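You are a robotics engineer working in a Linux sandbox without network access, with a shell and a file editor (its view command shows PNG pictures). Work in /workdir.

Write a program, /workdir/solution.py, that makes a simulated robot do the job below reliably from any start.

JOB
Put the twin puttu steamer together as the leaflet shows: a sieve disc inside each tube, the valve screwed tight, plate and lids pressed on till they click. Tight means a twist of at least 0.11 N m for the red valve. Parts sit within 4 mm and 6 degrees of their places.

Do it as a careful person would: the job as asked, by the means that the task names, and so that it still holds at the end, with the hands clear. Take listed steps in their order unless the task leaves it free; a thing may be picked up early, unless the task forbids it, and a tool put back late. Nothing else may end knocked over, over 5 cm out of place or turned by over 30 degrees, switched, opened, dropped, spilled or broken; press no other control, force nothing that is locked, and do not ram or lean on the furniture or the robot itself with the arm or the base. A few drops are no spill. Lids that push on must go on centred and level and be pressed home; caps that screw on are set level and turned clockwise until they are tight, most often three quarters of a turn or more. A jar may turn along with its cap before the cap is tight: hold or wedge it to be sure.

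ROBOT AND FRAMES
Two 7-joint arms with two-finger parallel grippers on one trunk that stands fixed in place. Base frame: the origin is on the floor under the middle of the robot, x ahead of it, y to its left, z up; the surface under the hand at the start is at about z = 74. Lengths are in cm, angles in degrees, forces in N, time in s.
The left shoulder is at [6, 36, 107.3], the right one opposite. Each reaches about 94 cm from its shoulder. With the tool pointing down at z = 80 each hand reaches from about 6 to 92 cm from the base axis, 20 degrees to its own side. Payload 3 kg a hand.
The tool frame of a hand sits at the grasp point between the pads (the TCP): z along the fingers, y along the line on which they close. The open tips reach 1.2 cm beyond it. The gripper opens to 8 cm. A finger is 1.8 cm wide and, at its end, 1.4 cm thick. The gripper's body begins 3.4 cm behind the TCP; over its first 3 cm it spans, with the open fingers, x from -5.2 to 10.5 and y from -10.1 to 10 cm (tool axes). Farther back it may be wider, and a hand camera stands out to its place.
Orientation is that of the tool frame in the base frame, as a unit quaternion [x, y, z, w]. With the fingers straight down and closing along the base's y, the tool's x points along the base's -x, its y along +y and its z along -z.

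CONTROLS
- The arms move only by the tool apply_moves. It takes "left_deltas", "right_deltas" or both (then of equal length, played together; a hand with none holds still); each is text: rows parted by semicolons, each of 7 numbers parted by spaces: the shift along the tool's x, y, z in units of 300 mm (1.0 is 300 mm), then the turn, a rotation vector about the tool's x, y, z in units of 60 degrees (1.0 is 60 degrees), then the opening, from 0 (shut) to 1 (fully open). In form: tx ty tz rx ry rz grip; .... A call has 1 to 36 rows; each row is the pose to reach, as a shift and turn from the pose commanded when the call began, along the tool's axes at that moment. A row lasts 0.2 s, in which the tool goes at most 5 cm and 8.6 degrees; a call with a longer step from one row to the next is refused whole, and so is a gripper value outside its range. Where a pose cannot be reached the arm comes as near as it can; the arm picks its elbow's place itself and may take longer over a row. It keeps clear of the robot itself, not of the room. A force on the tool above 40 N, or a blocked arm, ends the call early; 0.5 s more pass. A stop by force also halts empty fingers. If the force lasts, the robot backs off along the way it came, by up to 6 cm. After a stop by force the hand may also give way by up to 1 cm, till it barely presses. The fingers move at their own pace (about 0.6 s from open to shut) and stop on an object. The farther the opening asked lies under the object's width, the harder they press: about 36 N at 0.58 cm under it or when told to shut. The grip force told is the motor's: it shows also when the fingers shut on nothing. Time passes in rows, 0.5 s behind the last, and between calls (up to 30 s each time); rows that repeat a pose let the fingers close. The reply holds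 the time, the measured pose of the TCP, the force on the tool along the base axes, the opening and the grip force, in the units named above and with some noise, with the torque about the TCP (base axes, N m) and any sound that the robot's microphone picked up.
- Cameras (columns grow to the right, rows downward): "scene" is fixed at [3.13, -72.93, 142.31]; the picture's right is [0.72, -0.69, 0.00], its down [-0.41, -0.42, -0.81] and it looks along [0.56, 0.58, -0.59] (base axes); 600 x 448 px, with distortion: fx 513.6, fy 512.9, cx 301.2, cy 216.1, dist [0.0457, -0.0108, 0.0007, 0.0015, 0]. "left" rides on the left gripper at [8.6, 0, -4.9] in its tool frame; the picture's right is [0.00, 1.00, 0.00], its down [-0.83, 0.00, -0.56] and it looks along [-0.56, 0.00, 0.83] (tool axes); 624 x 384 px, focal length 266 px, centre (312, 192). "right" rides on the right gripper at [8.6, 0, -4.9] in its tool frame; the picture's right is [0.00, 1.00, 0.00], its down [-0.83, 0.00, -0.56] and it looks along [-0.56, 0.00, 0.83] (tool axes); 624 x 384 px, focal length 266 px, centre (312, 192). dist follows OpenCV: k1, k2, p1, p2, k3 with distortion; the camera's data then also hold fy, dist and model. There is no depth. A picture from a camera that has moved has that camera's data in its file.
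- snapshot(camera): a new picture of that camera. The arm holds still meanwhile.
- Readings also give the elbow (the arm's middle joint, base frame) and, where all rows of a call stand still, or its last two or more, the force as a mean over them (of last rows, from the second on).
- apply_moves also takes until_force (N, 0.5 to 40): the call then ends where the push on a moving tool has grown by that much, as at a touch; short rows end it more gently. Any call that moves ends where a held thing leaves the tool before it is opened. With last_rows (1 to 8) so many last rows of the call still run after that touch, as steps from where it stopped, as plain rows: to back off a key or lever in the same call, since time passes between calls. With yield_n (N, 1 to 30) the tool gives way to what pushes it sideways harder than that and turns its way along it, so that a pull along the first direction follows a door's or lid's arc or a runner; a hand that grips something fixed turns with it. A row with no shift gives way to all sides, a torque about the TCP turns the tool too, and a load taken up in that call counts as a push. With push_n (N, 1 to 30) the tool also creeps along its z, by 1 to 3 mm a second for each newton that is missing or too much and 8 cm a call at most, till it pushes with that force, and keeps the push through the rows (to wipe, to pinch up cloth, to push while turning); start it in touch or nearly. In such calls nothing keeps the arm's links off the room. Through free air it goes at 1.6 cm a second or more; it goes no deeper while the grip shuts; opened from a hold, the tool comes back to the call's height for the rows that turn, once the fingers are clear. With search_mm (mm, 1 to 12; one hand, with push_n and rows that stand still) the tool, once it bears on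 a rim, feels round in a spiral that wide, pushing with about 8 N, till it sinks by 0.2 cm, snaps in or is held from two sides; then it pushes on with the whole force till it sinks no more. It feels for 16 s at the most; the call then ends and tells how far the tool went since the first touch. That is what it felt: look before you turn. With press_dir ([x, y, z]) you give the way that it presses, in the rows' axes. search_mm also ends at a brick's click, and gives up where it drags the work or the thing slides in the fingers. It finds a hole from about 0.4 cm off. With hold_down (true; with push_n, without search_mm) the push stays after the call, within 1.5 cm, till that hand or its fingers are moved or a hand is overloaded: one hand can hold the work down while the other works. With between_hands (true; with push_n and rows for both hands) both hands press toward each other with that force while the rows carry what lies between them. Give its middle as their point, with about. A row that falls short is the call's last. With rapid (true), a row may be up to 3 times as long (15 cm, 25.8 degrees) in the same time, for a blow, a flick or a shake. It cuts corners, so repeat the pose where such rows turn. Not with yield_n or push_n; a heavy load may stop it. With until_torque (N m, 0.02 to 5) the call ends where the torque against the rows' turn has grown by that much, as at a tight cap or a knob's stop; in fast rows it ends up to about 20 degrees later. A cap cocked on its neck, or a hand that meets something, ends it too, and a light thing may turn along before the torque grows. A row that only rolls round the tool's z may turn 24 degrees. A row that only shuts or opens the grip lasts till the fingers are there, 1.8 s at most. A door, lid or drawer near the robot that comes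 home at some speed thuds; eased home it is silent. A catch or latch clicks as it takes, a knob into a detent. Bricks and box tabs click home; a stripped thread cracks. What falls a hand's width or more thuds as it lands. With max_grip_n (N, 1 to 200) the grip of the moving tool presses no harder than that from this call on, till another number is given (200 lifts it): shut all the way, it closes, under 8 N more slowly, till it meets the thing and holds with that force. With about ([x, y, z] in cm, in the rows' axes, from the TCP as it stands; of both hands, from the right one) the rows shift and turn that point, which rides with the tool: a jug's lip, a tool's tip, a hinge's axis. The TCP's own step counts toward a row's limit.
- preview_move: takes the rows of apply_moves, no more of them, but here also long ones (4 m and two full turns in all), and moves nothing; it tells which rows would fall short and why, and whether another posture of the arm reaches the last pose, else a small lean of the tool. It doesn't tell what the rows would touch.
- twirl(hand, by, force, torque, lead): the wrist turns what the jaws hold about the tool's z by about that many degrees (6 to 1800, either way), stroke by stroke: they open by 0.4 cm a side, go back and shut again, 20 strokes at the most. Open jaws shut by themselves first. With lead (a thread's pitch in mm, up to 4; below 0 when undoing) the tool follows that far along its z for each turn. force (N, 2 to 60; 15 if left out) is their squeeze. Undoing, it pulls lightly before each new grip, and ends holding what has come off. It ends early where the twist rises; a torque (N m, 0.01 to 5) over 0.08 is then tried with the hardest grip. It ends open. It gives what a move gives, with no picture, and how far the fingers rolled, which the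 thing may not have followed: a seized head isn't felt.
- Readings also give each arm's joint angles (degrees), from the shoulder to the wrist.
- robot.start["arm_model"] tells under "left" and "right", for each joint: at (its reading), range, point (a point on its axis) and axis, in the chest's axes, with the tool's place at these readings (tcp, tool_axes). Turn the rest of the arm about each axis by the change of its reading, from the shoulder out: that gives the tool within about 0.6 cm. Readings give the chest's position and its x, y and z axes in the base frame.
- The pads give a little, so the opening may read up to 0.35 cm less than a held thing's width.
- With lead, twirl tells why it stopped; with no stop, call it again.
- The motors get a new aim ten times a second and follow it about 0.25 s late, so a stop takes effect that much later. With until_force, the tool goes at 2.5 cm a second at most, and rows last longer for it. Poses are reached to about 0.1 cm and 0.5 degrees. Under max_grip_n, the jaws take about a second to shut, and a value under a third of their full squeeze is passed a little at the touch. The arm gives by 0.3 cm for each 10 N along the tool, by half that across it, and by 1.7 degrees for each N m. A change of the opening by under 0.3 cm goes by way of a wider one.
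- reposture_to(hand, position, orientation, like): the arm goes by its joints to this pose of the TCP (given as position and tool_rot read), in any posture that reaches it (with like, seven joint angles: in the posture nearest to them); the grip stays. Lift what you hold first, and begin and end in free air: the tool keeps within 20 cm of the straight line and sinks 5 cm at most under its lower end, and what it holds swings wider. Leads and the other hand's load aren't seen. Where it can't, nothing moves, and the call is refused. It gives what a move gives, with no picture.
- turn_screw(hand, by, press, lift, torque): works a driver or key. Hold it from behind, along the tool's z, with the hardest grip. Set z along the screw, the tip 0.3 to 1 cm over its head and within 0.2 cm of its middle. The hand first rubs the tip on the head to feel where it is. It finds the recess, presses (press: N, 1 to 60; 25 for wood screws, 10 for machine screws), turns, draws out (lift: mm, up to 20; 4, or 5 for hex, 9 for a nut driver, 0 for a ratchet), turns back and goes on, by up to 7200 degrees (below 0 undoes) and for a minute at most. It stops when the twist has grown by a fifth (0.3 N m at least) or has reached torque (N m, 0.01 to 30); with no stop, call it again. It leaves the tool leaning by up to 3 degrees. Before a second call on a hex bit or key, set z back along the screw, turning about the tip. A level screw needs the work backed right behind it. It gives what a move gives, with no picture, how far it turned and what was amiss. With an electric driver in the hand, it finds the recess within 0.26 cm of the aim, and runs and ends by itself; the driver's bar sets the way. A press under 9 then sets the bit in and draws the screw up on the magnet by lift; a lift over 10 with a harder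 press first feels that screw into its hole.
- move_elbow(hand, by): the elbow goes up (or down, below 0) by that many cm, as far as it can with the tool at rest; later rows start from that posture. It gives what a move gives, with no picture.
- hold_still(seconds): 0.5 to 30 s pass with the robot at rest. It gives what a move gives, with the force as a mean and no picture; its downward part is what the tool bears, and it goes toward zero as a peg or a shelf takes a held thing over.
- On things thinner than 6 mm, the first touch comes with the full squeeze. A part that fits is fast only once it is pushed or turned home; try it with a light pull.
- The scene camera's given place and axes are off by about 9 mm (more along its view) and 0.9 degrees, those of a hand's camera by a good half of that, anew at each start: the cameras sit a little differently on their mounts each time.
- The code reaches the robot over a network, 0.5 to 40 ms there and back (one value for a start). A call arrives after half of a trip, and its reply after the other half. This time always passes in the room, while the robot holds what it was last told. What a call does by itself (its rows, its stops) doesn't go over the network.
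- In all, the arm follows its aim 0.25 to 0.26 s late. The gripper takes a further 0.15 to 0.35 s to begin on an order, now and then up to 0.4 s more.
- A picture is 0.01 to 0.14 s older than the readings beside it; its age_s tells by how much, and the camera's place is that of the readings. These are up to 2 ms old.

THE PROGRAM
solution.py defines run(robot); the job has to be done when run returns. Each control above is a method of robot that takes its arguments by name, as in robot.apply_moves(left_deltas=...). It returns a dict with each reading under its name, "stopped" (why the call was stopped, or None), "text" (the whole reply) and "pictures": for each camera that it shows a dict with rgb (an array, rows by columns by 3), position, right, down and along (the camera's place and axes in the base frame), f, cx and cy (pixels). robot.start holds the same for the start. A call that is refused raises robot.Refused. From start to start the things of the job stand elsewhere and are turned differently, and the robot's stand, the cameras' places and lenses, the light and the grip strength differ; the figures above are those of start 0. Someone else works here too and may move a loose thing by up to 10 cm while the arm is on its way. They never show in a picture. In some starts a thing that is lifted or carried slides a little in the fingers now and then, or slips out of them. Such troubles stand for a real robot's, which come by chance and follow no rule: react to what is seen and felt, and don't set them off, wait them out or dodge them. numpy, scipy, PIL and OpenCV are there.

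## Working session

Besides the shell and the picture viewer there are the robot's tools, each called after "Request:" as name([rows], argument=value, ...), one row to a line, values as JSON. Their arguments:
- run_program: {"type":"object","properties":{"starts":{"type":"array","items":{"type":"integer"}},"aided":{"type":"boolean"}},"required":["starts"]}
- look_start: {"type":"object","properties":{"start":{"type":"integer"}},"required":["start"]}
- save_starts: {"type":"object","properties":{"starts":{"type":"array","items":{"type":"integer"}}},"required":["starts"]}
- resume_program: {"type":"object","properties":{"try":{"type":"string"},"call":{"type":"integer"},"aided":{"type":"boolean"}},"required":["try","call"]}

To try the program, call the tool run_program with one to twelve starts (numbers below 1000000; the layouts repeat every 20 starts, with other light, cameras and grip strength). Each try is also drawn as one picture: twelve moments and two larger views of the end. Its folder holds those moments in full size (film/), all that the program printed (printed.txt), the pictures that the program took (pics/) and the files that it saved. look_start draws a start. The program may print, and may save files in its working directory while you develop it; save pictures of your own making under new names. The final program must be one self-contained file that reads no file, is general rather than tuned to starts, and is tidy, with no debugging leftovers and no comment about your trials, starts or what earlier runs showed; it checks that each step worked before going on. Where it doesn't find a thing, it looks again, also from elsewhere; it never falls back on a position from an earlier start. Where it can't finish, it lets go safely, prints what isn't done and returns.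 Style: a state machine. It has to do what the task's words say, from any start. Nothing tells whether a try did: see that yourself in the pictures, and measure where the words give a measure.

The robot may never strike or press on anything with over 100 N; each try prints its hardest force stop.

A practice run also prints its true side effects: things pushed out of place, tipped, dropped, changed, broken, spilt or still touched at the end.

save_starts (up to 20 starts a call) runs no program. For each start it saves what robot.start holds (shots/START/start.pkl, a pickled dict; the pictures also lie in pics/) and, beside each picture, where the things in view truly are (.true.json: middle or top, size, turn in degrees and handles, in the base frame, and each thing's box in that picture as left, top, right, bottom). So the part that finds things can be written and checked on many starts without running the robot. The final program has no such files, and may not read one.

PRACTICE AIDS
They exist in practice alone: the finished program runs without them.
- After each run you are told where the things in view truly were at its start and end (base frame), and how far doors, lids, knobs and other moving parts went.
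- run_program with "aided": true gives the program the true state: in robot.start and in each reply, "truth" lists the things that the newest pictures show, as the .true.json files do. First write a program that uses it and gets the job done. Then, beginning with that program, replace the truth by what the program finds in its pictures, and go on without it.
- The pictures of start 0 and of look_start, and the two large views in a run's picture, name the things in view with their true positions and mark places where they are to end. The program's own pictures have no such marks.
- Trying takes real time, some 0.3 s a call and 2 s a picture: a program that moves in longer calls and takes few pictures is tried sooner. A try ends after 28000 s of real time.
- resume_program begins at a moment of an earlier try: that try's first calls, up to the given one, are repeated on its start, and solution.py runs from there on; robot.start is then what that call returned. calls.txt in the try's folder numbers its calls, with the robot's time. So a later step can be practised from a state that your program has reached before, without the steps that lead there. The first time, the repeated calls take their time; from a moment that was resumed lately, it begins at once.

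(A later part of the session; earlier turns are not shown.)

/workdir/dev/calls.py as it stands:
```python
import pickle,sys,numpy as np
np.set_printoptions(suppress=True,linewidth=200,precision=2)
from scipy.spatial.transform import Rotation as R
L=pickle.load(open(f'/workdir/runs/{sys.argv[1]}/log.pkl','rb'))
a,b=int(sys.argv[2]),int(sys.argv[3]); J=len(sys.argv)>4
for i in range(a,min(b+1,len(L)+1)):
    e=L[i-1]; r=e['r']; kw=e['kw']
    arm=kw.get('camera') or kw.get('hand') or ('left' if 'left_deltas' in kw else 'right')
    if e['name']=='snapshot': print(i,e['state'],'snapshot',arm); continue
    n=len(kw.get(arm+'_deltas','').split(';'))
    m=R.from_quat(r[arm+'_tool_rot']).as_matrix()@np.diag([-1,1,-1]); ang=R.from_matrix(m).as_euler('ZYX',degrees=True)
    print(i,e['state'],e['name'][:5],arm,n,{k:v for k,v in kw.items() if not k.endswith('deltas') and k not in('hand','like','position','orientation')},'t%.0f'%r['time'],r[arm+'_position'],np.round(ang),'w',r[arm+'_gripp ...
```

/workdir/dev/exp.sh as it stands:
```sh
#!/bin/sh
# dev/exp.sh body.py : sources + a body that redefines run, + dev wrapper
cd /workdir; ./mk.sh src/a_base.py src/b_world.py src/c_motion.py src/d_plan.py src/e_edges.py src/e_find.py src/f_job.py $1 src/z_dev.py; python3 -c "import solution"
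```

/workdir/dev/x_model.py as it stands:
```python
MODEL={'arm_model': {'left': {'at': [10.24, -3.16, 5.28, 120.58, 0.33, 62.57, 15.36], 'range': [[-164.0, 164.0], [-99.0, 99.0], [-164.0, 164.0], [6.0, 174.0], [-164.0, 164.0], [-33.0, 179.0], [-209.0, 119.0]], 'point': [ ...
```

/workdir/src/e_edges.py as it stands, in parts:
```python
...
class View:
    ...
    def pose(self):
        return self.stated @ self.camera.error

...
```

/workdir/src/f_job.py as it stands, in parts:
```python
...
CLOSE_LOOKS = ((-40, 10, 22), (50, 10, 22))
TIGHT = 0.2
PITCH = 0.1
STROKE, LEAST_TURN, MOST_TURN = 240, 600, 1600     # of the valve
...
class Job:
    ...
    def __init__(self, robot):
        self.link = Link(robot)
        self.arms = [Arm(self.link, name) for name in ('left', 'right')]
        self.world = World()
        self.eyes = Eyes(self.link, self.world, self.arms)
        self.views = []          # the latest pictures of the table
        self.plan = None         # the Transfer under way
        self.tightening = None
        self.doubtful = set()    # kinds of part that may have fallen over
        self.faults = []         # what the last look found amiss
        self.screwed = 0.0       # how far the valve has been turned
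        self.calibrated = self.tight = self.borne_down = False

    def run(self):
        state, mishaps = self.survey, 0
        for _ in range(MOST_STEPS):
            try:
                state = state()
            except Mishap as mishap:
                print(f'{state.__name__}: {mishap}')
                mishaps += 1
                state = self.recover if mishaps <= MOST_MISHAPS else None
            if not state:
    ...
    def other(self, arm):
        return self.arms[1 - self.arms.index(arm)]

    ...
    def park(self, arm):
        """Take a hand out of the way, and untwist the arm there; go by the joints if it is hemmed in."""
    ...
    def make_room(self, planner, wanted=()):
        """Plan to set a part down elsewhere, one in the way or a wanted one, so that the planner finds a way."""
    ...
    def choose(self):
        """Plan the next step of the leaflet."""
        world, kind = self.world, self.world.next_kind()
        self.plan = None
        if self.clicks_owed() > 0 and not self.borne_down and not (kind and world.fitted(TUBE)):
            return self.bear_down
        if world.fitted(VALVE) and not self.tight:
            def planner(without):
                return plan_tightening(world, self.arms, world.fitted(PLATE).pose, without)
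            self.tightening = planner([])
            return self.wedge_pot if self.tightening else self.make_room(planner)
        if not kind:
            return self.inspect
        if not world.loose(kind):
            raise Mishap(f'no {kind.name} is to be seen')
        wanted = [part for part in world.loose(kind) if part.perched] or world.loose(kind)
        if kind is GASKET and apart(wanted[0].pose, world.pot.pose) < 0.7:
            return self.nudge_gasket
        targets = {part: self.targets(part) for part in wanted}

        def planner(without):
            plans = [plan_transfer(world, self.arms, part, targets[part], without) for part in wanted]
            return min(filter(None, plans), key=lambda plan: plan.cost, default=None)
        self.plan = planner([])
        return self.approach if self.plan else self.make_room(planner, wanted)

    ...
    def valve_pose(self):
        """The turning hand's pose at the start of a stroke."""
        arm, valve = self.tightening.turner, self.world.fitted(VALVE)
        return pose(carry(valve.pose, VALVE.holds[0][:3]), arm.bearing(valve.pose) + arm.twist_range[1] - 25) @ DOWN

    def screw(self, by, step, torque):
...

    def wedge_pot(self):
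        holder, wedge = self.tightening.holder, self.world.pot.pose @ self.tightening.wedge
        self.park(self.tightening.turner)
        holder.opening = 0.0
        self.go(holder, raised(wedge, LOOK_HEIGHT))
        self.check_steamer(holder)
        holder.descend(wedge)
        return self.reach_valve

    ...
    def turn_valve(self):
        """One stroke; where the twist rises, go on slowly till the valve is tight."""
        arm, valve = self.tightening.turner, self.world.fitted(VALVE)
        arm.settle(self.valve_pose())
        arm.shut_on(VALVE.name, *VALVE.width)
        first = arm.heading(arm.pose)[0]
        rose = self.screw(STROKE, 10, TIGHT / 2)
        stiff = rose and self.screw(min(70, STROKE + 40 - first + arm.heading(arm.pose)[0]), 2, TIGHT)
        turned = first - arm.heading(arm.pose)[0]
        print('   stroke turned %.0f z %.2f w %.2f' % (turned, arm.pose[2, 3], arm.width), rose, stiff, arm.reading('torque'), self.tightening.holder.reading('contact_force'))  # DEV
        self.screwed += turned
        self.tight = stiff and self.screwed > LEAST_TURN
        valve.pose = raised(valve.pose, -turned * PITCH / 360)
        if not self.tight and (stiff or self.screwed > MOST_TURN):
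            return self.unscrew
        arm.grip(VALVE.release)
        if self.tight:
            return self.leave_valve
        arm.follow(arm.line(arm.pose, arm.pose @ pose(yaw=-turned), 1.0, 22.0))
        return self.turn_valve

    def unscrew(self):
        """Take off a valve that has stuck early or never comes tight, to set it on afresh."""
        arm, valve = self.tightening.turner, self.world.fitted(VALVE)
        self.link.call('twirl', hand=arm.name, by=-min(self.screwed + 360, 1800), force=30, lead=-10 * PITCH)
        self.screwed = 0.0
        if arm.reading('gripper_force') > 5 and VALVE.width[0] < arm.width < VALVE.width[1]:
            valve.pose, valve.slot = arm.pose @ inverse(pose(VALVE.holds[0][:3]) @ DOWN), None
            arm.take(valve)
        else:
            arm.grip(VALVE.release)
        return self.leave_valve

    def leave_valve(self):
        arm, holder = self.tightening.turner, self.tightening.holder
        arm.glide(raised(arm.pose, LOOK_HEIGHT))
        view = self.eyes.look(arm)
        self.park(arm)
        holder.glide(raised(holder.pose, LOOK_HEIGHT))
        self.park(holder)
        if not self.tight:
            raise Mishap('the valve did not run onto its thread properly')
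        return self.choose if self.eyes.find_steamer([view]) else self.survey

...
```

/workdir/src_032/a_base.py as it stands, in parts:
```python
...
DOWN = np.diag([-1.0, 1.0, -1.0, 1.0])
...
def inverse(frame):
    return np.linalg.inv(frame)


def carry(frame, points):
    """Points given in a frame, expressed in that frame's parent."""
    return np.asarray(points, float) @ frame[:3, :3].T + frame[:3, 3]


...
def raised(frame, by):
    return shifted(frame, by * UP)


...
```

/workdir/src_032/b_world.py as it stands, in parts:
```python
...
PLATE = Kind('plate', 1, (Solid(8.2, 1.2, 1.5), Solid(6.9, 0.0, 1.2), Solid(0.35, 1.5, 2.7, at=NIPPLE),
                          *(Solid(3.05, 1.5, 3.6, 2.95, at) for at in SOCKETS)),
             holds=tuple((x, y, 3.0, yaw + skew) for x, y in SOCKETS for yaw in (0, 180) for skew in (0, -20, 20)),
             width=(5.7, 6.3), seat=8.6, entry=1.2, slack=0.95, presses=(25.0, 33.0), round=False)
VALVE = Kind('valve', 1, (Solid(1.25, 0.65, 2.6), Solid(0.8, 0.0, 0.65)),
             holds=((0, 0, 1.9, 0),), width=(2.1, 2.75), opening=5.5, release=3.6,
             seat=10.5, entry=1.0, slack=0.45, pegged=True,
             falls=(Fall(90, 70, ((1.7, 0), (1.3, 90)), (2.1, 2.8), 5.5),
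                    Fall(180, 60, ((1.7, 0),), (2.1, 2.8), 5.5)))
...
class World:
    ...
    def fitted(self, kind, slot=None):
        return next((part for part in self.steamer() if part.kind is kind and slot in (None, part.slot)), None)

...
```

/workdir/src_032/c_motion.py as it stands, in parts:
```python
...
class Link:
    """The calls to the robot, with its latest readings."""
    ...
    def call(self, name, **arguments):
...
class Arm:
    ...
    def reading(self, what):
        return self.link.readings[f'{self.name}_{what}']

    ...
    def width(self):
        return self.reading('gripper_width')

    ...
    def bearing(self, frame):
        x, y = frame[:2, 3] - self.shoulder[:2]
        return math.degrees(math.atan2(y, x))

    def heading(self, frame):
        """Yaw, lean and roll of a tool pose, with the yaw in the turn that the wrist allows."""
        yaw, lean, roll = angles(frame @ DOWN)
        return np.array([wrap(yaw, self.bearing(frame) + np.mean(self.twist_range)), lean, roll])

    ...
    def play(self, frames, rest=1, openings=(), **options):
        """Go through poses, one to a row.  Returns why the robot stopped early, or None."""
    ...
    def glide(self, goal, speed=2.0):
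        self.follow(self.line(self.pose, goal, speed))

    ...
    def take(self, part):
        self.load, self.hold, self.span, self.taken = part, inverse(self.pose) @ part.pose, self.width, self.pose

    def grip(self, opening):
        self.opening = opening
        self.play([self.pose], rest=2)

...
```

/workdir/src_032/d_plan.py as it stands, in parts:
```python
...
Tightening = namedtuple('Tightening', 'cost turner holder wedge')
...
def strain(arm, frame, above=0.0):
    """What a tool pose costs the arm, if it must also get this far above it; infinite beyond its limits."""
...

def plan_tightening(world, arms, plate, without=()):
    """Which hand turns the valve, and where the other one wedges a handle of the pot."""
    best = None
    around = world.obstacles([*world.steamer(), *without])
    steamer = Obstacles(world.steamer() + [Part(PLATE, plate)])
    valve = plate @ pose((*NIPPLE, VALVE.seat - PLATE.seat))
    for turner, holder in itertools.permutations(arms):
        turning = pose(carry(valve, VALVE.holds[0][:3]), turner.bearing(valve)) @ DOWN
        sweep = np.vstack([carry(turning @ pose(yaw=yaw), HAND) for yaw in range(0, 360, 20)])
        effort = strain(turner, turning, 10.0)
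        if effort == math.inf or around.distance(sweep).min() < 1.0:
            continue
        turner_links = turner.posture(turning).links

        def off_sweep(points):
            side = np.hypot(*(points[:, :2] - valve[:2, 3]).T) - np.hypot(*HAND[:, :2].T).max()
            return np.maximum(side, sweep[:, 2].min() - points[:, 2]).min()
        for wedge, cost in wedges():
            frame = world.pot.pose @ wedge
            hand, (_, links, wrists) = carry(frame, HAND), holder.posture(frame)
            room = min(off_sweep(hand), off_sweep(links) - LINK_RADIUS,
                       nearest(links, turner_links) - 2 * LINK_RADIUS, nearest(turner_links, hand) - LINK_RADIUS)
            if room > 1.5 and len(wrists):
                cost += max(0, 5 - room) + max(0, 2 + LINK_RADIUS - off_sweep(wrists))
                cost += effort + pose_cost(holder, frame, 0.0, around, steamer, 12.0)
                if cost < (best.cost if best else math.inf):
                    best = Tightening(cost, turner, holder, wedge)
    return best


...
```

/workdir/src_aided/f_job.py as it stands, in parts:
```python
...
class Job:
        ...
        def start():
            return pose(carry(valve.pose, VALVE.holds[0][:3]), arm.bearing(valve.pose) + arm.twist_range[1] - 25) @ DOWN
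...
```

```bash
cd /workdir && for s in 220 221 222; do echo == $s; grep -v -E "true held|^\[[0-9]* [0-9]*s\]  " runs/034_start$s/out.txt | grep -v -E "^(left_|right_|chest)" | cut -c1-250 | tail -28; done
```

```text
== 220
[31 62s] == gasket right 0 cost 0.3 [30. -0.  0.] [26.  0. -0.]
[48 102s] == plate left 1 cost 5.3 [-63.  -0.   0.] [-4.  0. -0.]
[64 139s] heard snap
[67 143s] == valve right 0 cost 0.2 [75.  0. -0.] [25.  0. -0.]
[128 346s] UNSCREW .6, -0.6]
right joints allow a turn about the tool's z of: [360.0, -20.0]
[134 363s] leave_valve: the valve did not run onto its thread properly
[186 484s] Not done: a sieve is not fitted; a tube is not fitted; a lid is not fitted
[186 484s] END wall 520 cpu 30 rss 240
== 221
[31 63s] == gasket right 0 cost 0.1 [15. -0.  0.] [34.  0. -0.]
[48 102s] == plate right 0 cost 4.3 [90. -0. -0.] [ 5. -0. -0.]
[63 134s] heard snap
[66 137s] == valve left 0 cost 4.3 [-75. -12.   0.] [-41. -12.  -0.]
[124 331s] UNSCREW -0.1]
right joints allow a turn about the tool's z of: [360.0, -20.0]
[130 350s] leave_valve: the valve did not run onto its thread properly
[179 461s] Not done: a sieve is not fitted; a tube is not fitted; a lid is not fitted
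[179 461s] END wall 540 cpu 33 rss 237
== 222
[31 62s] == gasket right 0 cost 0.1 [15.  0.  0.] [51.  0.  0.]
[48 104s] == plate left 0 cost 8.6 [-92.   0.  -0.] [-144.   -0.   -0.]
[65 144s] heard snap
[68 147s] == valve left 0 cost 1.4 [-0. -0.  0.] [-55.   0.  -0.]
[128 343s] UNSCREW 3, 0.1, -1.4]
right joints allow a turn about the tool's z of: [310.0, -30.0]
[135 363s] leave_valve: the valve did not run onto its thread properly
[149 394s] wedge_pot: the right hand did not reach its goal
[165 429s] wedge_pot: the right hand did not reach its goal
[181 464s] wedge_pot: the right hand did not reach its goal
[195 487s] choose: found no way to do the next step
[209 515s] choose: found no way to do the next step
[223 542s] choose: found no way to do the next step
[238 571s] choose: found no way to do the next step
[252 598s] choose: found no way to do the next step
[266 625s] choose: found no way to do the next step
[280 653s] choose: found no way to do the next step
[294 681s] choose: found no way to do the next step
[309 710s] choose: found no way to do the next step
[324 740s] choose: found no way to do the next step
[338 768s] choose: found no way to do the next step
[352 795s] choose: found no way to do the next step
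[366 823s] choose: found no way to do the next step
[368 835s] Not done: a sieve is not fitted; a tube is not fitted; a lid is not fitted; the valve is not tight
[368 835s] END wall 866 cpu 94 rss 241
```

```bash
cd /workdir && python3 - <<'E'
import pickle
for s in (220,221,222):
    L=pickle.load(open(f'runs/034_start{s}/log.pkl','rb'))
    for i,e in enumerate(L):
        if e['name']=='twirl':
            print(s,i+1,e['kw'],{k:v for k,v in e['r'].items() if k not in('truth',) and not k.startswith(('left','right','chest'))}, e['r'][e['kw']['hand']+'_gripper_width'], e['r'][e['kw']['hand']+'_gripper_force'], e['r'][e['kw']['hand']+'_position'], L[i-1]['r'][e['kw']['hand']+'_position'], L[i-1]['r']['time'])
E
python3 dev/calls.py 034_start222 82 92 j | cut -c1-330;  python3 dev/calls.py 034_start222 146 150 j | cut -c1-330; python3 dev/calls.py 034_start222 163 165 j | cut -c1-330; python3 dev/calls.py 034_start222 179 181 j | cut -c1-330; cat dev/tplan.py
```

```text
220 127 {'hand': 'right', 'by': np.float64(-1438.0133646474123), 'force': 30, 'lead': -1.0} {'stopped': None, 'time': 344.2, 'fingers rolled': -881.0, 'strokes': 7} 3.79 0.1 [57.01, -9.78, 86.53] [57.24, -9.9, 86.25] 271.6
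221 123 {'hand': 'right', 'by': np.float64(-1435.6467748599903), 'force': 30, 'lead': -1.0} {'stopped': None, 'time': 330.0, 'fingers rolled': -930.0, 'strokes': 7} 3.86 0.1 [66.36, -10.2, 86.38] [66.21, -10.27, 85.98] 255.4
222 127 {'hand': 'right', 'by': np.float64(-1447.599982631947), 'force': 30, 'lead': -1.0} {'stopped': None, 'time': 341.6, 'fingers rolled': -850.0, 'strokes': 6} 3.96 0.1 [46.42, -14.95, 86.56] [46.36, -15.01, 86.15] 275.9
82 seat apply left 2 {} t175 [46.45, -14.98, 87.75] [-55.   1.  -0.] w 2.52 F [-0.1, -0.1, 0.4] T [-0.02, 0.02, -0.01]   ([40.7, 32.1, 12.0, 103.5, -8.7, 45.8, 1.9], [22.99, 19.42, 129.72])
83 seat apply left 19 {'until_force': 2.5} t178 [46.51, -14.91, 86.91] [-55.   0.   0.] w 2.52 F [-0.2, 0.5, 0.9] T [0.0, -0.02, -0.01]  stopped in row 11 (left hand): the force on the tool changed by as much as was asked; the commanded pose now lies on the row's line, as far along as the tool got ([41.0, 32.7, 11.5, 104.1, -9.3
84 seat apply left 12 {'push_n': 2, 'press_dir': [-0.00400160287079725, -0.0008369168702259189, 0.9999916433373917]} t180 [46.54, -14.92, 86.37] [-55.   0.   0.] w 2.52 F [-1.8, 0.5, 4.1] T [0.17, -0.07, -0.04]   ([40.9, 33.4, 11.6, 103.8, -9.3, 43.9, 2.3], [22.97, 19.1, 129.34])
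85 seat apply left 6 {'until_force': 2.5} t182 [46.54, -14.92, 86.37] [-55.   0.   0.] w 2.52 F [0.0, -1.3, -0.7] T [0.06, -0.04, 0.0]  stopped in row 3 (left hand): the force on the tool changed by as much as was asked; the commanded pose now lies on the row's line, as far along as the tool got ([41.0, 33.4, 11.5, 103.9, -9.5, 
86 release apply left 3 {} t183 [46.54, -14.91, 86.36] [-55.   0.  -0.] w 3.59 F [-1.0, 0.6, -0.3] T [0.02, -0.02, -0.03]   ([40.6, 33.4, 11.8, 103.8, -9.0, 43.9, 2.0], [23.15, 18.93, 129.01])
87 release apply left 7 {} t185 [46.51, -15.0, 92.41] [-55.   0.  -0.] w 3.59 F [0.5, 0.0, 0.3] T [0.0, 0.01, -0.02]   ([39.8, 27.8, 13.0, 103.0, -7.5, 50.2, 1.1], [21.75, 20.31, 131.52])
88 release snapshot left
89 wedge_pot apply left 15 {} t189 [31.55, -12.58, 89.57] [ -5. -35.   0.] w 0.0 F [0.8, -0.2, 0.6] T [-0.02, 0.02, 0.01]   ([74.7, 13.8, -8.6, 132.4, -63.4, 32.5, 116.8], [11.38, 21.52, 135.79])
90 wedge_pot snapshot left
91 wedge_pot apply left 7 {} t191 [31.47, -12.7, 83.4] [ -4. -35.  -0.] w 0.0 F [0.4, 0.6, 0.0] T [0.04, -0.02, -0.05]   ([100.1, 26.7, -35.4, 131.3, -57.4, 19.3, 119.2], [7.28, 15.27, 132.66])
92 wedge_pot apply left 8 {'until_force': 4.0} t193 [31.54, -12.78, 80.79] [ -4. -35.  -0.] w 0.0 F [0.5, 0.4, -0.4] T [0.02, 0.0, 0.04]   ([103.9, 32.8, -39.1, 130.3, -54.6, 15.1, 119.9], [5.29, 12.66, 130.45])
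146 survey apply right 11 {} t380 [59.66, -18.06, 112.68] [ 0. 20.  0.] w 7.99 F [0.0, 0.0, 1.2] T [0.01, 0.03, -0.05]   ([-28.9, 21.8, 54.7, 89.2, -8.8, 96.0, 27.0], [23.05, -37.89, 134.96])
147 survey snapshot right
148 wedge_pot apply left 16 {} t390 [41.75, 46.04, 106.0] [0. 0. 0.] w 7.95 F [-0.5, 0.1, -0.1] T [-0.05, -0.01, -0.02]   ([10.0, -33.5, -24.1, 150.1, -14.9, 62.0, -3.3], [-4.3, 41.22, 137.97])
149 wedge_pot apply right 18 {} t394 [32.19, -19.12, 103.54] [ 20. -28.   0.] w 0.0 F [0.2, 0.5, 0.5] T [-0.04, 0.02, 0.01]   ([-18.1, -98.7, 59.8, 173.8, 75.9, 78.5, -32.9], [-22.06, -19.42, 106.68])
150 recover apply right 14 {} t397 [42.02, -46.36, 105.95] [0. 0. 0.] w 0.0 F [-0.1, -0.1, -0.8] T [0.03, 0.03, 0.0]   ([-67.7, -44.0, 46.6, 148.1, 32.6, 69.0, -43.4], [4.78, -17.25, 134.27])
163 survey snapshot right
164 wedge_pot apply left 16 {} t424 [42.01, 45.99, 106.09] [-0. -0.  0.] w 7.95 F [-0.3, -0.8, 0.6] T [0.01, 0.03, 0.01]   ([15.1, -34.6, -28.6, 149.8, -17.9, 62.4, -0.7], [-4.54, 43.02, 137.21])
165 wedge_pot apply right 18 {} t429 [32.07, -19.26, 104.42] [ 20. -28.   0.] w 0.0 F [-0.5, 0.1, -1.2] T [-0.01, 0.02, 0.0]   ([82.1, -84.8, -47.6, 173.9, -71.8, 74.0, 60.8], [7.82, -67.62, 115.64])
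179 survey snapshot right
180 wedge_pot apply left 16 {} t460 [42.09, 46.1, 105.97] [-0.  0.  0.] w 7.95 F [-0.1, -0.4, -0.7] T [0.01, -0.04, -0.02]   ([20.0, -35.7, -33.0, 149.2, -20.9, 63.7, 1.4], [-4.56, 44.68, 137.36])
181 wedge_pot apply right 18 {} t464 [31.92, -19.4, 104.54] [ 21. -28.  -0.] w 0.0 F [0.9, -0.2, -1.0] T [0.03, 0.01, 0.02]   ([82.1, -85.7, -47.2, 173.9, -71.1, 75.0, 60.2], [7.74, -67.7, 115.12])
import sys,pickle,glob,json,time
exec(open('/workdir/dev/vis.py').read()); exec(open('/workdir/src/f_job.py').read())
class Rb: pass
def truth_layout(s):
    T=[]
    for f in sorted(glob.glob(f'/workdir/shots/{s}/pics/*.true.json'))[::-1]:
        for t in json.load(open(f))['things']:
            if not any(u['name']==t['name'] and np.linalg.norm(np.subtract(u['centre'],t['centre']))<2 for u in T): T.append(t)
    for f in glob.glob(f'/workdir/runs/01[468]_start*/log.pkl'):
        if int(f.split('start')[1].split('/')[0])%20!=s: continue
        for l in pickle.load(open(f,'rb'))[:16]:
            for t in l.get('truth') or l.get('r',{}).get('truth') or []:
                if not any(u['name']==t['name'] and np.linalg.norm(np.subtract(u['centre'],t['centre']))<2 for u in T): T.append(t)
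    return T
def make_job(s):
    r=Rb(); r.start=pickle.load(open(f'/workdir/shots/{s}/start.pkl','rb')); j=Job(r); w=j.world; T=truth_layout(s)
    for t in T:
        if t['name']=='leaflet': w.leaflet=Leaflet(pose((*t['centre'][:2],TABLE),t['yaw']+90)@pose((-9.65,0,0)))
        elif t['name']=='puttu pot': w.pot=tpart(t)
        elif t['name'] in BYT: w.parts.append(tpart(t))
    return j
def simulate(j,verbose=False):
    o=[]; w=j.world
    for k in range(24):
        t1=time.time()
        j.link.clicks=sum(bool(p.kind.presses) for p in w.steamer())
        try: st=j.choose().__name__
        except Mishap as m: o.append('FAIL %s'%m); break
        p=j.plan
        if st=='inspect': break
        if st=='wedge_pot':
            p=j.tightening; f=w.pot.pose@p.wedge; j.tight=True; o.append('H:%s lean%.0f c%.1f'%(p.holder.name[0],angles(f@DOWN)[1],p.cost)); continue
        p.part.pose=p.pick; a=j.pick_pose(); b=j.target()@p.grasp
        o.append('%s%s:%s %.0f c%.1f%s'%('ASIDE ' if p.slot is None else '',p.part.kind.name[0],p.arm.name[0],angles(a@DOWN)[1],p.cost,' (%.0fs)'%(time.time()-t1) if time.time()-t1>4 else ''))
        if verbose: print(o[-1],np.round(p.part.middle,1),np.round(angles(a@DOWN)),np.round(b[:3,3],1),np.round(angles(b@DOWN)),'tilt',round(tilt(j.target())))
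        p.part.pose=j.target(); p.part.slot=p.slot; p.part.perched=False
        if p.slot is None and p.part.kind is LID and 10<tilt(p.part.pose)<60: p.part.pose=resting(LID,0,0,(*p.part.middle[:2],TABLE))
    return o
if __name__=='__main__':
  for s in map(int,sys.argv[1:]):
    j=make_job(s); t0=time.time(); n=len(j.world.parts); o=simulate(j)
    print(s,n,bool(j.world.leaflet),'%.1fs'%(time.time()-t0),' | '.join(o),flush=True)
```

```bash
cd /workdir && python3 dev/calls.py 034_start220 116 128 | cut -c1-260; cat > dev/x_t.py <<'E'
def run(robot):
    link = Link(robot)
    import pickle
    link.readings['arm_model'] = pickle.load(open('/workdir/shots/0/start.pkl','rb'))['arm_model']
    left, right = Arm(link, 'left'), Arm(link, 'right')
    print(left.pose[:3,3], right.pose[:3,3], left.width, right.width)
E
grep -n "arm_model" dev/*.py | head
```

```text
116 turn_valve apply right 8 {} t248 [57.27, -9.74, 86.37] [124.  -0.  -0.] w 3.57 F [-0.1, 0.1, 0.2] T [-0.04, -0.04, -0.02]   
117 turn_valve apply right 6 {} t250 [57.32, -9.87, 86.33] [-149.    0.    0.] w 3.57 F [-0.6, -0.5, -0.5] T [0.02, 0.0, 0.01]   
118 turn_valve apply right 6 {} t252 [57.34, -9.88, 86.35] [-149.    0.    0.] w 2.54 F [0.5, -0.5, -0.7] T [0.0, 0.0, -0.02]   
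119 turn_valve apply right 17 {'until_torque': 0.1} t256 [57.35, -9.86, 86.29] [40.  0. -0.] w 2.54 F [-1.9, 0.8, 2.2] T [-0.02, 0.08, -0.02]   
120 turn_valve apply right 8 {'until_torque': 0.1} t258 [57.35, -9.85, 86.27] [-30.  -0.   0.] w 2.54 F [-0.6, -0.6, 1.0] T [0.01, -0.01, 0.03]   
121 turn_valve apply right 3 {} t260 [57.35, -9.85, 86.27] [-30.  -0.   0.] w 3.61 F [0.1, 0.1, 0.5] T [-0.05, 0.03, 0.03]   
122 turn_valve apply right 8 {} t262 [57.34, -9.83, 86.27] [124.   0.   0.] w 3.61 F [-0.1, 0.3, 0.3] T [0.02, 0.02, -0.01]   
123 turn_valve apply right 6 {} t264 [57.35, -9.85, 86.25] [-149.   -0.    0.] w 3.61 F [-0.6, -0.1, -0.4] T [-0.03, 0.04, 0.02]   
124 turn_valve apply right 6 {} t266 [57.37, -9.85, 86.25] [-149.   -0.    0.] w 2.39 F [-1.1, -2.9, 0.4] T [0.01, -0.02, 0.01]   
125 turn_valve apply right 17 {'until_torque': 0.1} t269 [57.28, -9.85, 86.25] [101.   0.  -0.] w 2.41 F [1.1, 0.4, 0.5] T [-0.01, 0.01, -0.02]  stopped in row 13 (right hand): the torque grew by the amount asked; the commanded pose is now the measured one 
126 turn_valve apply right 36 {'until_torque': 0.2} t272 [57.24, -9.9, 86.25] [93.  0.  0.] w 2.41 F [0.3, 0.0, -0.2] T [0.03, -0.01, -0.06]  stopped in row 6 (right hand): the torque grew by the amount asked; the commanded pose is now the measured one 
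127 unscrew twirl right 1 {'by': np.float64(-1438.0133646474123), 'force': 30, 'lead': -1.0} t344 [57.01, -9.78, 86.53] [-107.    1.    0.] w 3.79 F [0.6, 0.4, 0.3] T [0.03, -0.06, 0.02]   
128 unscrew apply right 3 {} t346 [57.01, -9.78, 86.53] [-107.    1.    0.] w 3.62 F [-0.1, 0.6, -0.6] T [0.03, 0.01, 0.03]   
dev/t26.py:5:    m=start['arm_model'][a]; P=np.array(m['point'],float); A=np.array(m['axis'],float); tcp=np.array(m['tcp'],float)
dev/t38.py:8:d=pickle.load(open('shots/14/start.pkl','rb')); print(d['arm_model']['right']['range'],d['arm_model']['left']['range'])
dev/x1.py:1:MODEL={'arm_model': {'left': {'at': [10.24, -3.16, 5.28, 120.58, 0.33, 62.57, 15.36], 'range': [[-164.0, 164.0], [-99.0, 99.0], [-164.0, 164.0], [6.0, 174.0], [-164.0, 164.0], [-33.0, 179.0], [-209.0, 119.0]], 'point': [[6.0, 36.0, 0.0], [6.0, 36.0, 0.0], [4.28, 36.31, 31.55], [12.22, 34.1, 32.01], [48.74, 24.02, 21.64], [48.74, 24.02, 21.64], [57.22, 21.69, 10.94]], 'axis': [[0.0, 0.0, -1.0], [0.1778, 0.9841, 0.0], [0.0543, -0.0098, -0.9985], [0.2675, 0.9635, 0.0051], [-0.8558, 0.2352, 0.4607], [0.265, 0.9643, 0.0], [0.0, 0.0, 1.0]], 'slides': [False, False, False, False, False, False, False], 'tcp': [57.22, 21.69, 0.94], 'tool_axes': [[-1.0, 0.0, 0.0], [0.0, 1.0, 0.0], [0.0, 0.0, -1.0]]}, 'right': {'at': [1.95, -23.69, 4.82, 135.49, 2.08, 68.13, 5.59], 'range': [[-164.0, 164.0], [-99.0, 99.0], [-164.0, 164.0], [6.0, 174.0], [-164.0, 164.0], [-33.0, 179.0], [-209.0, 119.0]], 'point': [[6.0, -36.0, 0.0], [6.0, -36.0, 0.0], [-6.69, -36.43, 28.94], [0.81, -35.48, 32.24], [39.31, -31.41, 25.59], [39.31, -31.41, 25.59], [48.07, -30.56, 14.89]], 'axis': [[0.0, 0.0, 1.0], [-0.0341, 0.9994, 0.0], [-0.4015, -0.0137, 0.9158], [-0.1108, 0.9933, -0.0337], [0.9236, 0.0904, -0.3725], [-0.0974, 0.9952, 0.0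], [0.0, 0.0, -1.0]], 'slides': [False, False, False, False, False, False, False], 'tcp': [48.07, -30.56, 4.89], 'tool_axes': [[-1.0, 0.0, 0.0], [0.0, 1.0, 0.0], [0.0, 0.0, -1.0]]}}, 'chest position': [0.0, -0.01, 107.28]}
dev/x_model.py:1:MODEL={'arm_model': {'left': {'at': [10.24, -3.16, 5.28, 120.58, 0.33, 62.57, 15.36], 'range': [[-164.0, 164.0], [-99.0, 99.0], [-164.0, 164.0], [6.0, 174.0], [-164.0, 164.0], [-33.0, 179.0], [-209.0, 119.0]], 'point': [[6.0, 36.0, 0.0], [6.0, 36.0, 0.0], [4.28, 36.31, 31.55], [12.22, 34.1, 32.01], [48.74, 24.02, 21.64], [48.74, 24.02, 21.64], [57.22, 21.69, 10.94]], 'axis': [[0.0, 0.0, -1.0], [0.1778, 0.9841, 0.0], [0.0543, -0.0098, -0.9985], [0.2675, 0.9635, 0.0051], [-0.8558, 0.2352, 0.4607], [0.265, 0.9643, 0.0], [0.0, 0.0, 1.0]], 'slides': [False, False, False, False, False, False, False], 'tcp': [57.22, 21.69, 0.94], 'tool_axes': [[-1.0, 0.0, 0.0], [0.0, 1.0, 0.0], [0.0, 0.0, -1.0]]}, 'right': {'at': [1.95, -23.69, 4.82, 135.49, 2.08, 68.13, 5.59], 'range': [[-164.0, 164.0], [-99.0, 99.0], [-164.0, 164.0], [6.0, 174.0], [-164.0, 164.0], [-33.0, 179.0], [-209.0, 119.0]], 'point': [[6.0, -36.0, 0.0], [6.0, -36.0, 0.0], [-6.69, -36.43, 28.94], [0.81, -35.48, 32.24], [39.31, -31.41, 25.59], [39.31, -31.41, 25.59], [48.07, -30.56, 14.89]], 'axis': [[0.0, 0.0, 1.0], [-0.0341, 0.9994, 0.0], [-0.4015, -0.0137, 0.9158], [-0.1108, 0.9933, -0.0337], [0.9236, 0.0904, -0.3725], [-0.0974, 0.9952, 0.0], [0.0, 0.0, -1.0]], 'slides': [False, False, False, False, False, False, False], 'tcp': [48.07, -30.56, 4.89], 'tool_axes': [[-1.0, 0.0, 0.0], [0.0, 1.0, 0.0], [0.0, 0.0, -1.0]]}}, 'chest position': [0.0, -0.01, 107.28]}
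dev/x_t.py:4:    link.readings['arm_model'] = pickle.load(open('/workdir/shots/0/start.pkl','rb'))['arm_model']
```

```bash
cd /workdir && cat dev/x_model.py > dev/x_t.py && cat >> dev/x_t.py <<'E'

def run(robot):
    link = Link(robot)
    for k, v in MODEL.items(): link.readings.setdefault(k, v)
    left, right = Arm(link, 'left'), Arm(link, 'right')
    left.opening = right.opening = 0.0
    left.glide(left.pose @ pose((0, 0, -5)), 1.0)
    def screw(by, step, torque, **o):
        first = right.heading(right.pose)[0]
        turns = [right.pose @ pose((0, 0, a * PITCH / 360), a) for a in np.arange(step, by + 0.1, step)]
        s = right.play(turns, until_torque=torque, **o)
        print(torque, o, 'turned %.1f' % (first - right.heading(right.pose)[0]), bool(s), right.reading('torque'), right.reading('contact_force'), link.readings.get('heard'))
    screw(160, 10, 0.1)
    for t in (0.12, 0.14, 0.16, 0.18, 0.2, 0.23, 0.26):
        screw(14, 1, t)
    right.grip(3.6); right.glide(raised(right.pose, 8))
E
dev/exp.sh dev/x_t.py
```

```text
(no output)
```

Request:
resume_program(try="034_start220", call=124, aided=true)

```text
start 220: the program ran to its end; ended at 292 s after 11 calls; force stops 0; side effects: none; picture: runs/035_start220/film.png
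truly, at the start (base frame, cm): puttu pot middle [57.9, -3.6, 78.7], turned 176.0 degrees; orange gasket middle [69.8, -27.9, 74.8], turned -90.0 degrees; sieve disc middle [71.7, 38.9, 75.8], turned -94.0 degrees; puttu tube middle [50.4, -22.9, 80.7], turned -106.0 degrees; sieve disc middle [57.6, 38.2, 75.8], turned 147.0 degrees; puttu tube middle [67.6, -48.1, 80.7], turned -107.0 degrees; socket plate middle [61.4, 20.7, 75.8], turned -63.0 degrees; red valve middle [39.7, 10.1, 75.3], turned 168.0 degrees; tube lid middle [49.6, -35.8, 75.5], turned 179.0 degrees; tube lid middle [52.7, -51.5, 75.5], turned 128.0 degrees; leaflet middle [87.0, -6.3, 87.3], turned -90.0 degrees
truly, at the end (base frame, cm): puttu pot middle [61.2, -5.6, 78.7], turned 137.0 degrees; orange gasket middle [61.2, -5.7, 83.0], turned -131.0 degrees; sieve disc middle [71.7, 38.9, 75.8], turned -94.0 degrees; puttu tube middle [50.4, -22.9, 80.7], turned -106.0 degrees; sieve disc middle [57.6, 38.2, 75.8], turned 147.0 degrees; puttu tube middle [67.6, -48.1, 80.7], turned -107.0 degrees; socket plate middle [61.2, -5.6, 84.4], turned -44.0 degrees; red valve middle [57.2, -9.9, 85.5], turned 79.0 degrees; tube lid middle [52.7, -51.5, 75.5], turned 128.0 degrees; leaflet middle [87.0, -6.3, 87.3], turned -90.0 degrees
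```

```bash
cd /workdir && cat runs/035_start220/out.txt
```

```text
[2 271s] 0.1 {} turned 108.8 True [0.02, 0.01, -0.03] [1.0, -0.7, 0.2] None
[3 272s] 0.12 {} turned 2.0 True [0.0, -0.01, -0.02] [-1.0, -0.1, -0.4] None
[4 274s] 0.14 {} turned 0.7 True [0.0, 0.01, -0.08] [-0.7, -0.6, 1.1] None
[5 274s] 0.16 {} turned 1.1 True [0.0, 0.04, -0.08] [0.4, 1.1, 0.6] None
[6 276s] 0.18 {} turned 1.3 True [0.01, 0.01, -0.11] [0.2, 0.6, 0.4] None
[7 281s] 0.2 {} turned 13.6 False [-0.02, 0.01, 0.14] [-0.8, 0.8, 0.1] None
[8 285s] 0.23 {} turned 13.8 False [-0.01, 0.02, 0.18] [-0.4, 0.3, 0.1] None
[9 288s] 0.26 {} turned 14.2 False [0.02, 0.0, 0.07] [0.5, 1.0, -0.1] None
[11 292s] END wall 57 cpu 1 rss 83
```

```bash
cd /workdir && python3 - <<'E'
def sub(p,a,b):
    s=open(p).read(); assert s.count(a)==1,(p,a,s.count(a)); open(p,'w').write(s.replace(a,b))
f='src/f_job.py'
sub(f,"TIGHT = 0.2\n","TIGHT, SNUG = 0.2, 0.15                            # twists: for a wedged pot, and one that its friction holds\n")
s=open(f).read()
i=s.index("        if world.fitted(VALVE) and not self.tight:"); j=s.index("        if not kind:\n            return self.inspect")
print(s[i:j])
s=s[:i]+"        if world.fitted(VALVE) and not self.tight:\n            return self.choose_hands\n"+s[j:]
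open(f,'w').write(s)
sub(f,"""    def wedge_pot(self):
""","""    def choose_hands(self):
        \"\"\"Plan the tightening; one hand does it alone if the other can by no means get at a handle.\"\"\"
        def planner(without):
            return plan_tightening(self.world, self.arms, self.world.fitted(PLATE).pose, without)
        self.tightening = planner([])
        with suppress(Mishap):
            return self.wedge_pot if self.tightening else self.make_room(planner)
        turner = min(self.arms, key=lambda arm: strain(arm, over_valve(arm, self.world.fitted(VALVE).pose), 10.0))
        self.tightening = Tightening(0.0, turner, self.other(turner), None)
        self.park(self.tightening.holder)
        return self.reach_valve

    def wedge_pot(self):
""")
sub(f,"""        return pose(carry(valve.pose, VALVE.holds[0][:3]), arm.bearing(valve.pose) + arm.twist_range[1] - 25) @ DOWN
""","""        return over_valve(arm, valve.pose, arm.twist_range[1] - 25)
""")
sub(f,"""        rose = self.screw(STROKE, 10, TIGHT / 2)
        stiff = rose and self.screw(min(70, STROKE + 40 - first + arm.heading(arm.pose)[0]), 2, TIGHT)
""","""        twist = SNUG if self.tightening.wedge is None or self.screwed < LEAST_TURN else TIGHT
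        rose = self.screw(STROKE, 10, TIGHT / 2)
        stiff = rose and self.screw(min(70, STROKE + 40 - first + arm.heading(arm.pose)[0]), 2, twist)
""")
s=open(f).read()
i=s.index("        self.link.call('twirl'"); j=s.index("    def leave_valve")
print(s[i:j])
s=s[:i]+"""        self.screwed = 0.0
        for _ in range(3):
            self.link.call('twirl', hand=arm.name, by=-720, force=30, lead=-10 * PITCH)
            if arm.reading('gripper_force') > 5 and VALVE.width[0] < arm.width < VALVE.width[1]:
                valve.pose, valve.slot = arm.pose @ inverse(pose(VALVE.holds[0][:3]) @ DOWN), None
                arm.take(valve)
                break
        else:
            arm.grip(VALVE.release)
        return self.leave_valve

"""+s[j:]
open(f,'w').write(s)
p='src/d_plan.py'
sub(p,"""def plan_tightening(""",'''def over_valve(arm, valve, twist=0.0):
    """The tool pose that holds the valve from straight above."""
    return pose(carry(valve, VALVE.holds[0][:3]), arm.bearing(valve) + twist) @ DOWN


def plan_tightening(''')
sub(p,"turning = pose(carry(valve, VALVE.holds[0][:3]), turner.bearing(valve)) @ DOWN","turning = over_valve(turner, valve)")
E
cat > dev/x_unscrew.py <<'E'
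_Job = Job
LEAST_TURN = 5000
class Job(_Job):
    """dev: take the valve off again once, then tighten with one hand"""
    def unscrew(self):
        globals()['LEAST_TURN'] = 600
        globals()['wedges'] = lambda: []
        r = _Job.unscrew(self)
        print('UNSCREW', bool(self.tightening.turner.load), self.tightening.turner.width, self.tightening.turner.opening, self.link.readings['text'][-200:].replace('\n', ' | '))
        return r
    def choose(self):
        if self.tight: print('screwed', self.screwed); return None
        return _Job.choose(self)
E
dev/exp.sh dev/x_unscrew.py
```

```text
        if world.fitted(VALVE) and not self.tight:
            def planner(without):
                return plan_tightening(world, self.arms, world.fitted(PLATE).pose, without)
            self.tightening = planner([])
            return self.wedge_pot if self.tightening else self.make_room(planner)

        self.link.call('twirl', hand=arm.name, by=-min(self.screwed + 360, 1800), force=30, lead=-10 * PITCH)
        self.screwed = 0.0
        if arm.reading('gripper_force') > 5 and VALVE.width[0] < arm.width < VALVE.width[1]:
            valve.pose, valve.slot = arm.pose @ inverse(pose(VALVE.holds[0][:3]) @ DOWN), None
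            arm.take(valve)
        else:
            arm.grip(VALVE.release)
        return self.leave_valve
```

Request:
run_program(starts=[220,221,222,223], aided=true)

```text
start 220: the program ran to its end; ended at 556 s after 218 calls; force stops 0; side effects: none; picture: runs/036_start220/film.png
truly, at the start (base frame, cm): puttu pot middle [57.9, -3.6, 78.7], turned 176.0 degrees; orange gasket middle [69.8, -27.9, 74.8], turned -90.0 degrees; sieve disc middle [71.7, 38.9, 75.8], turned -94.0 degrees; puttu tube middle [50.4, -22.9, 80.7], turned -106.0 degrees; sieve disc middle [57.6, 38.2, 75.8], turned 147.0 degrees; puttu tube middle [67.6, -48.1, 80.7], turned -107.0 degrees; socket plate middle [61.4, 20.7, 75.8], turned -63.0 degrees; red valve middle [39.7, 10.1, 75.3], turned 168.0 degrees; tube lid middle [49.6, -35.8, 75.5], turned 179.0 degrees; tube lid middle [52.7, -51.5, 75.5], turned 128.0 degrees; leaflet middle [87.0, -6.3, 87.3], turned -90.0 degrees
truly, at the end (base frame, cm): puttu pot middle [57.7, -4.1, 78.7], turned 173.0 degrees; orange gasket middle [57.6, -4.1, 83.0], turned -95.0 degrees; sieve disc middle [71.7, 38.9, 75.8], turned -94.0 degrees; puttu tube middle [50.3, -23.0, 80.7], turned -103.0 degrees; sieve disc middle [57.6, 38.2, 75.8], turned 147.0 degrees; puttu tube middle [67.6, -48.1, 80.7], turned -107.0 degrees; socket plate middle [57.7, -4.1, 84.4], turned -6.0 degrees; red valve middle [57.1, -9.9, 85.5], turned 101.0 degrees; tube lid middle [49.6, -35.8, 75.5], turned 179.0 degrees; tube lid middle [52.7, -51.5, 75.5], turned 128.0 degrees

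start 221: the program ran to its end; ended at 591 s after 236 calls; force stops 0; side effects: none; picture: runs/036_start221/film.png
truly, at the start (base frame, cm): puttu pot middle [65.8, -4.5, 78.7], turned -175.0 degrees; orange gasket middle [58.3, -33.8, 74.7], turned 0.0 degrees; sieve disc middle [30.0, 14.0, 75.8], turned 142.0 degrees; puttu tube middle [55.2, -48.2, 80.7], turned 12.0 degrees; sieve disc middle [55.7, 24.5, 75.8], turned -150.0 degrees; puttu tube middle [43.1, -56.3, 80.7], turned 91.0 degrees; socket plate middle [38.6, -4.6, 75.8], turned 90.0 degrees; red valve middle [69.6, 8.9, 75.3], turned 6.0 degrees; tube lid middle [34.3, -26.4, 75.5], turned -142.0 degrees; tube lid middle [63.5, -54.4, 75.5], turned 79.0 degrees
truly, at the end (base frame, cm): puttu pot middle [68.5, -5.5, 78.7], turned 152.0 degrees; orange gasket middle [68.5, -5.5, 83.0], turned -14.0 degrees; sieve disc middle [30.0, 14.0, 75.8], turned 142.0 degrees; puttu tube middle [55.2, -48.2, 80.7], turned 12.0 degrees; sieve disc middle [55.7, 24.5, 75.8], turned -150.0 degrees; puttu tube middle [43.1, -56.3, 80.7], turned 91.0 degrees; socket plate middle [68.5, -5.5, 84.4], turned -28.0 degrees; red valve middle [65.8, -10.6, 85.5], turned -78.0 degrees; tube lid middle [34.3, -26.4, 75.5], turned -142.0 degrees; tube lid middle [63.5, -54.4, 75.5], turned 79.0 degrees

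start 222: the program ran to its end; ended at 640 s after 240 calls; force stops 0; side effects: none; picture: runs/036_start222/film.png
truly, at the start (base frame, cm): puttu pot middle [43.1, -10.2, 78.7], turned 36.0 degrees; orange gasket middle [73.8, -25.2, 74.8], turned -90.0 degrees; sieve disc middle [76.5, -11.2, 75.8], turned 127.0 degrees; puttu tube middle [63.5, 3.7, 80.7], turned -98.0 degrees; sieve disc middle [62.1, 38.0, 75.8], turned -80.0 degrees; puttu tube middle [68.1, -46.0, 80.7], turned 38.0 degrees; socket plate middle [64.6, 20.4, 75.8], turned 88.0 degrees; red valve middle [82.2, 31.7, 75.3], turned 55.0 degrees; tube lid middle [42.4, -38.9, 75.5], turned -56.0 degrees; tube lid middle [53.2, -32.6, 75.5], turned -6.0 degrees
truly, at the end (base frame, cm): puttu pot middle [41.3, -11.9, 78.7], turned 56.0 degrees; orange gasket middle [41.3, -11.9, 83.0], turned -32.0 degrees; sieve disc middle [76.5, -11.2, 75.8], turned 127.0 degrees; puttu tube middle [63.5, 3.7, 80.7], turned -98.0 degrees; sieve disc middle [62.1, 38.0, 75.8], turned -80.0 degrees; puttu tube middle [68.1, -46.0, 80.7], turned 38.0 degrees; socket plate middle [41.3, -11.9, 84.4], turned 55.0 degrees; red valve middle [46.0, -15.2, 85.5], turned -167.0 degrees; tube lid middle [42.4, -38.9, 75.5], turned -56.0 degrees; tube lid middle [53.2, -32.6, 75.5], turned -6.0 degrees

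start 223: the program ran to its end; ended at 1480 s after 690 calls; force stops 0; side effects: none; picture: runs/036_start223/film.png
truly, at the start (base frame, cm): puttu pot middle [69.5, 12.5, 78.7], turned 79.0 degrees; orange gasket middle [79.1, -14.1, 74.8], turned -89.0 degrees; sieve disc middle [51.2, 20.7, 75.8], turned 106.0 degrees; puttu tube middle [64.4, -17.4, 80.7], turned -47.0 degrees; sieve disc middle [83.5, 43.8, 75.8], turned -113.0 degrees; puttu tube middle [76.5, -28.0, 80.7], turned -107.0 degrees; socket plate middle [53.3, 38.6, 75.8], turned -170.0 degrees; red valve middle [68.4, 33.0, 75.3], turned -109.0 degrees; tube lid middle [51.2, -23.9, 75.5], turned -74.0 degrees; tube lid middle [52.0, -33.8, 75.5], turned 138.0 degrees
truly, at the end (base frame, cm): puttu pot middle [72.3, 16.7, 78.7], turned 30.0 degrees; orange gasket middle [72.3, 16.7, 83.0], turned -86.0 degrees; sieve disc middle [51.2, 20.7, 75.8], turned 106.0 degrees; puttu tube middle [64.4, -17.4, 80.7], turned -47.0 degrees; sieve disc middle [83.5, 43.8, 75.8], turned -113.0 degrees; puttu tube middle [76.5, -28.0, 80.7], turned -107.0 degrees; socket plate middle [72.3, 16.7, 84.4], turned 29.0 degrees; red valve middle [75.1, 11.6, 85.5], turned -99.0 degrees; tube lid middle [51.2, -23.9, 75.5], turned -74.0 degrees; tube lid middle [52.0, -33.8, 75.5], turned 138.0 degrees
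```

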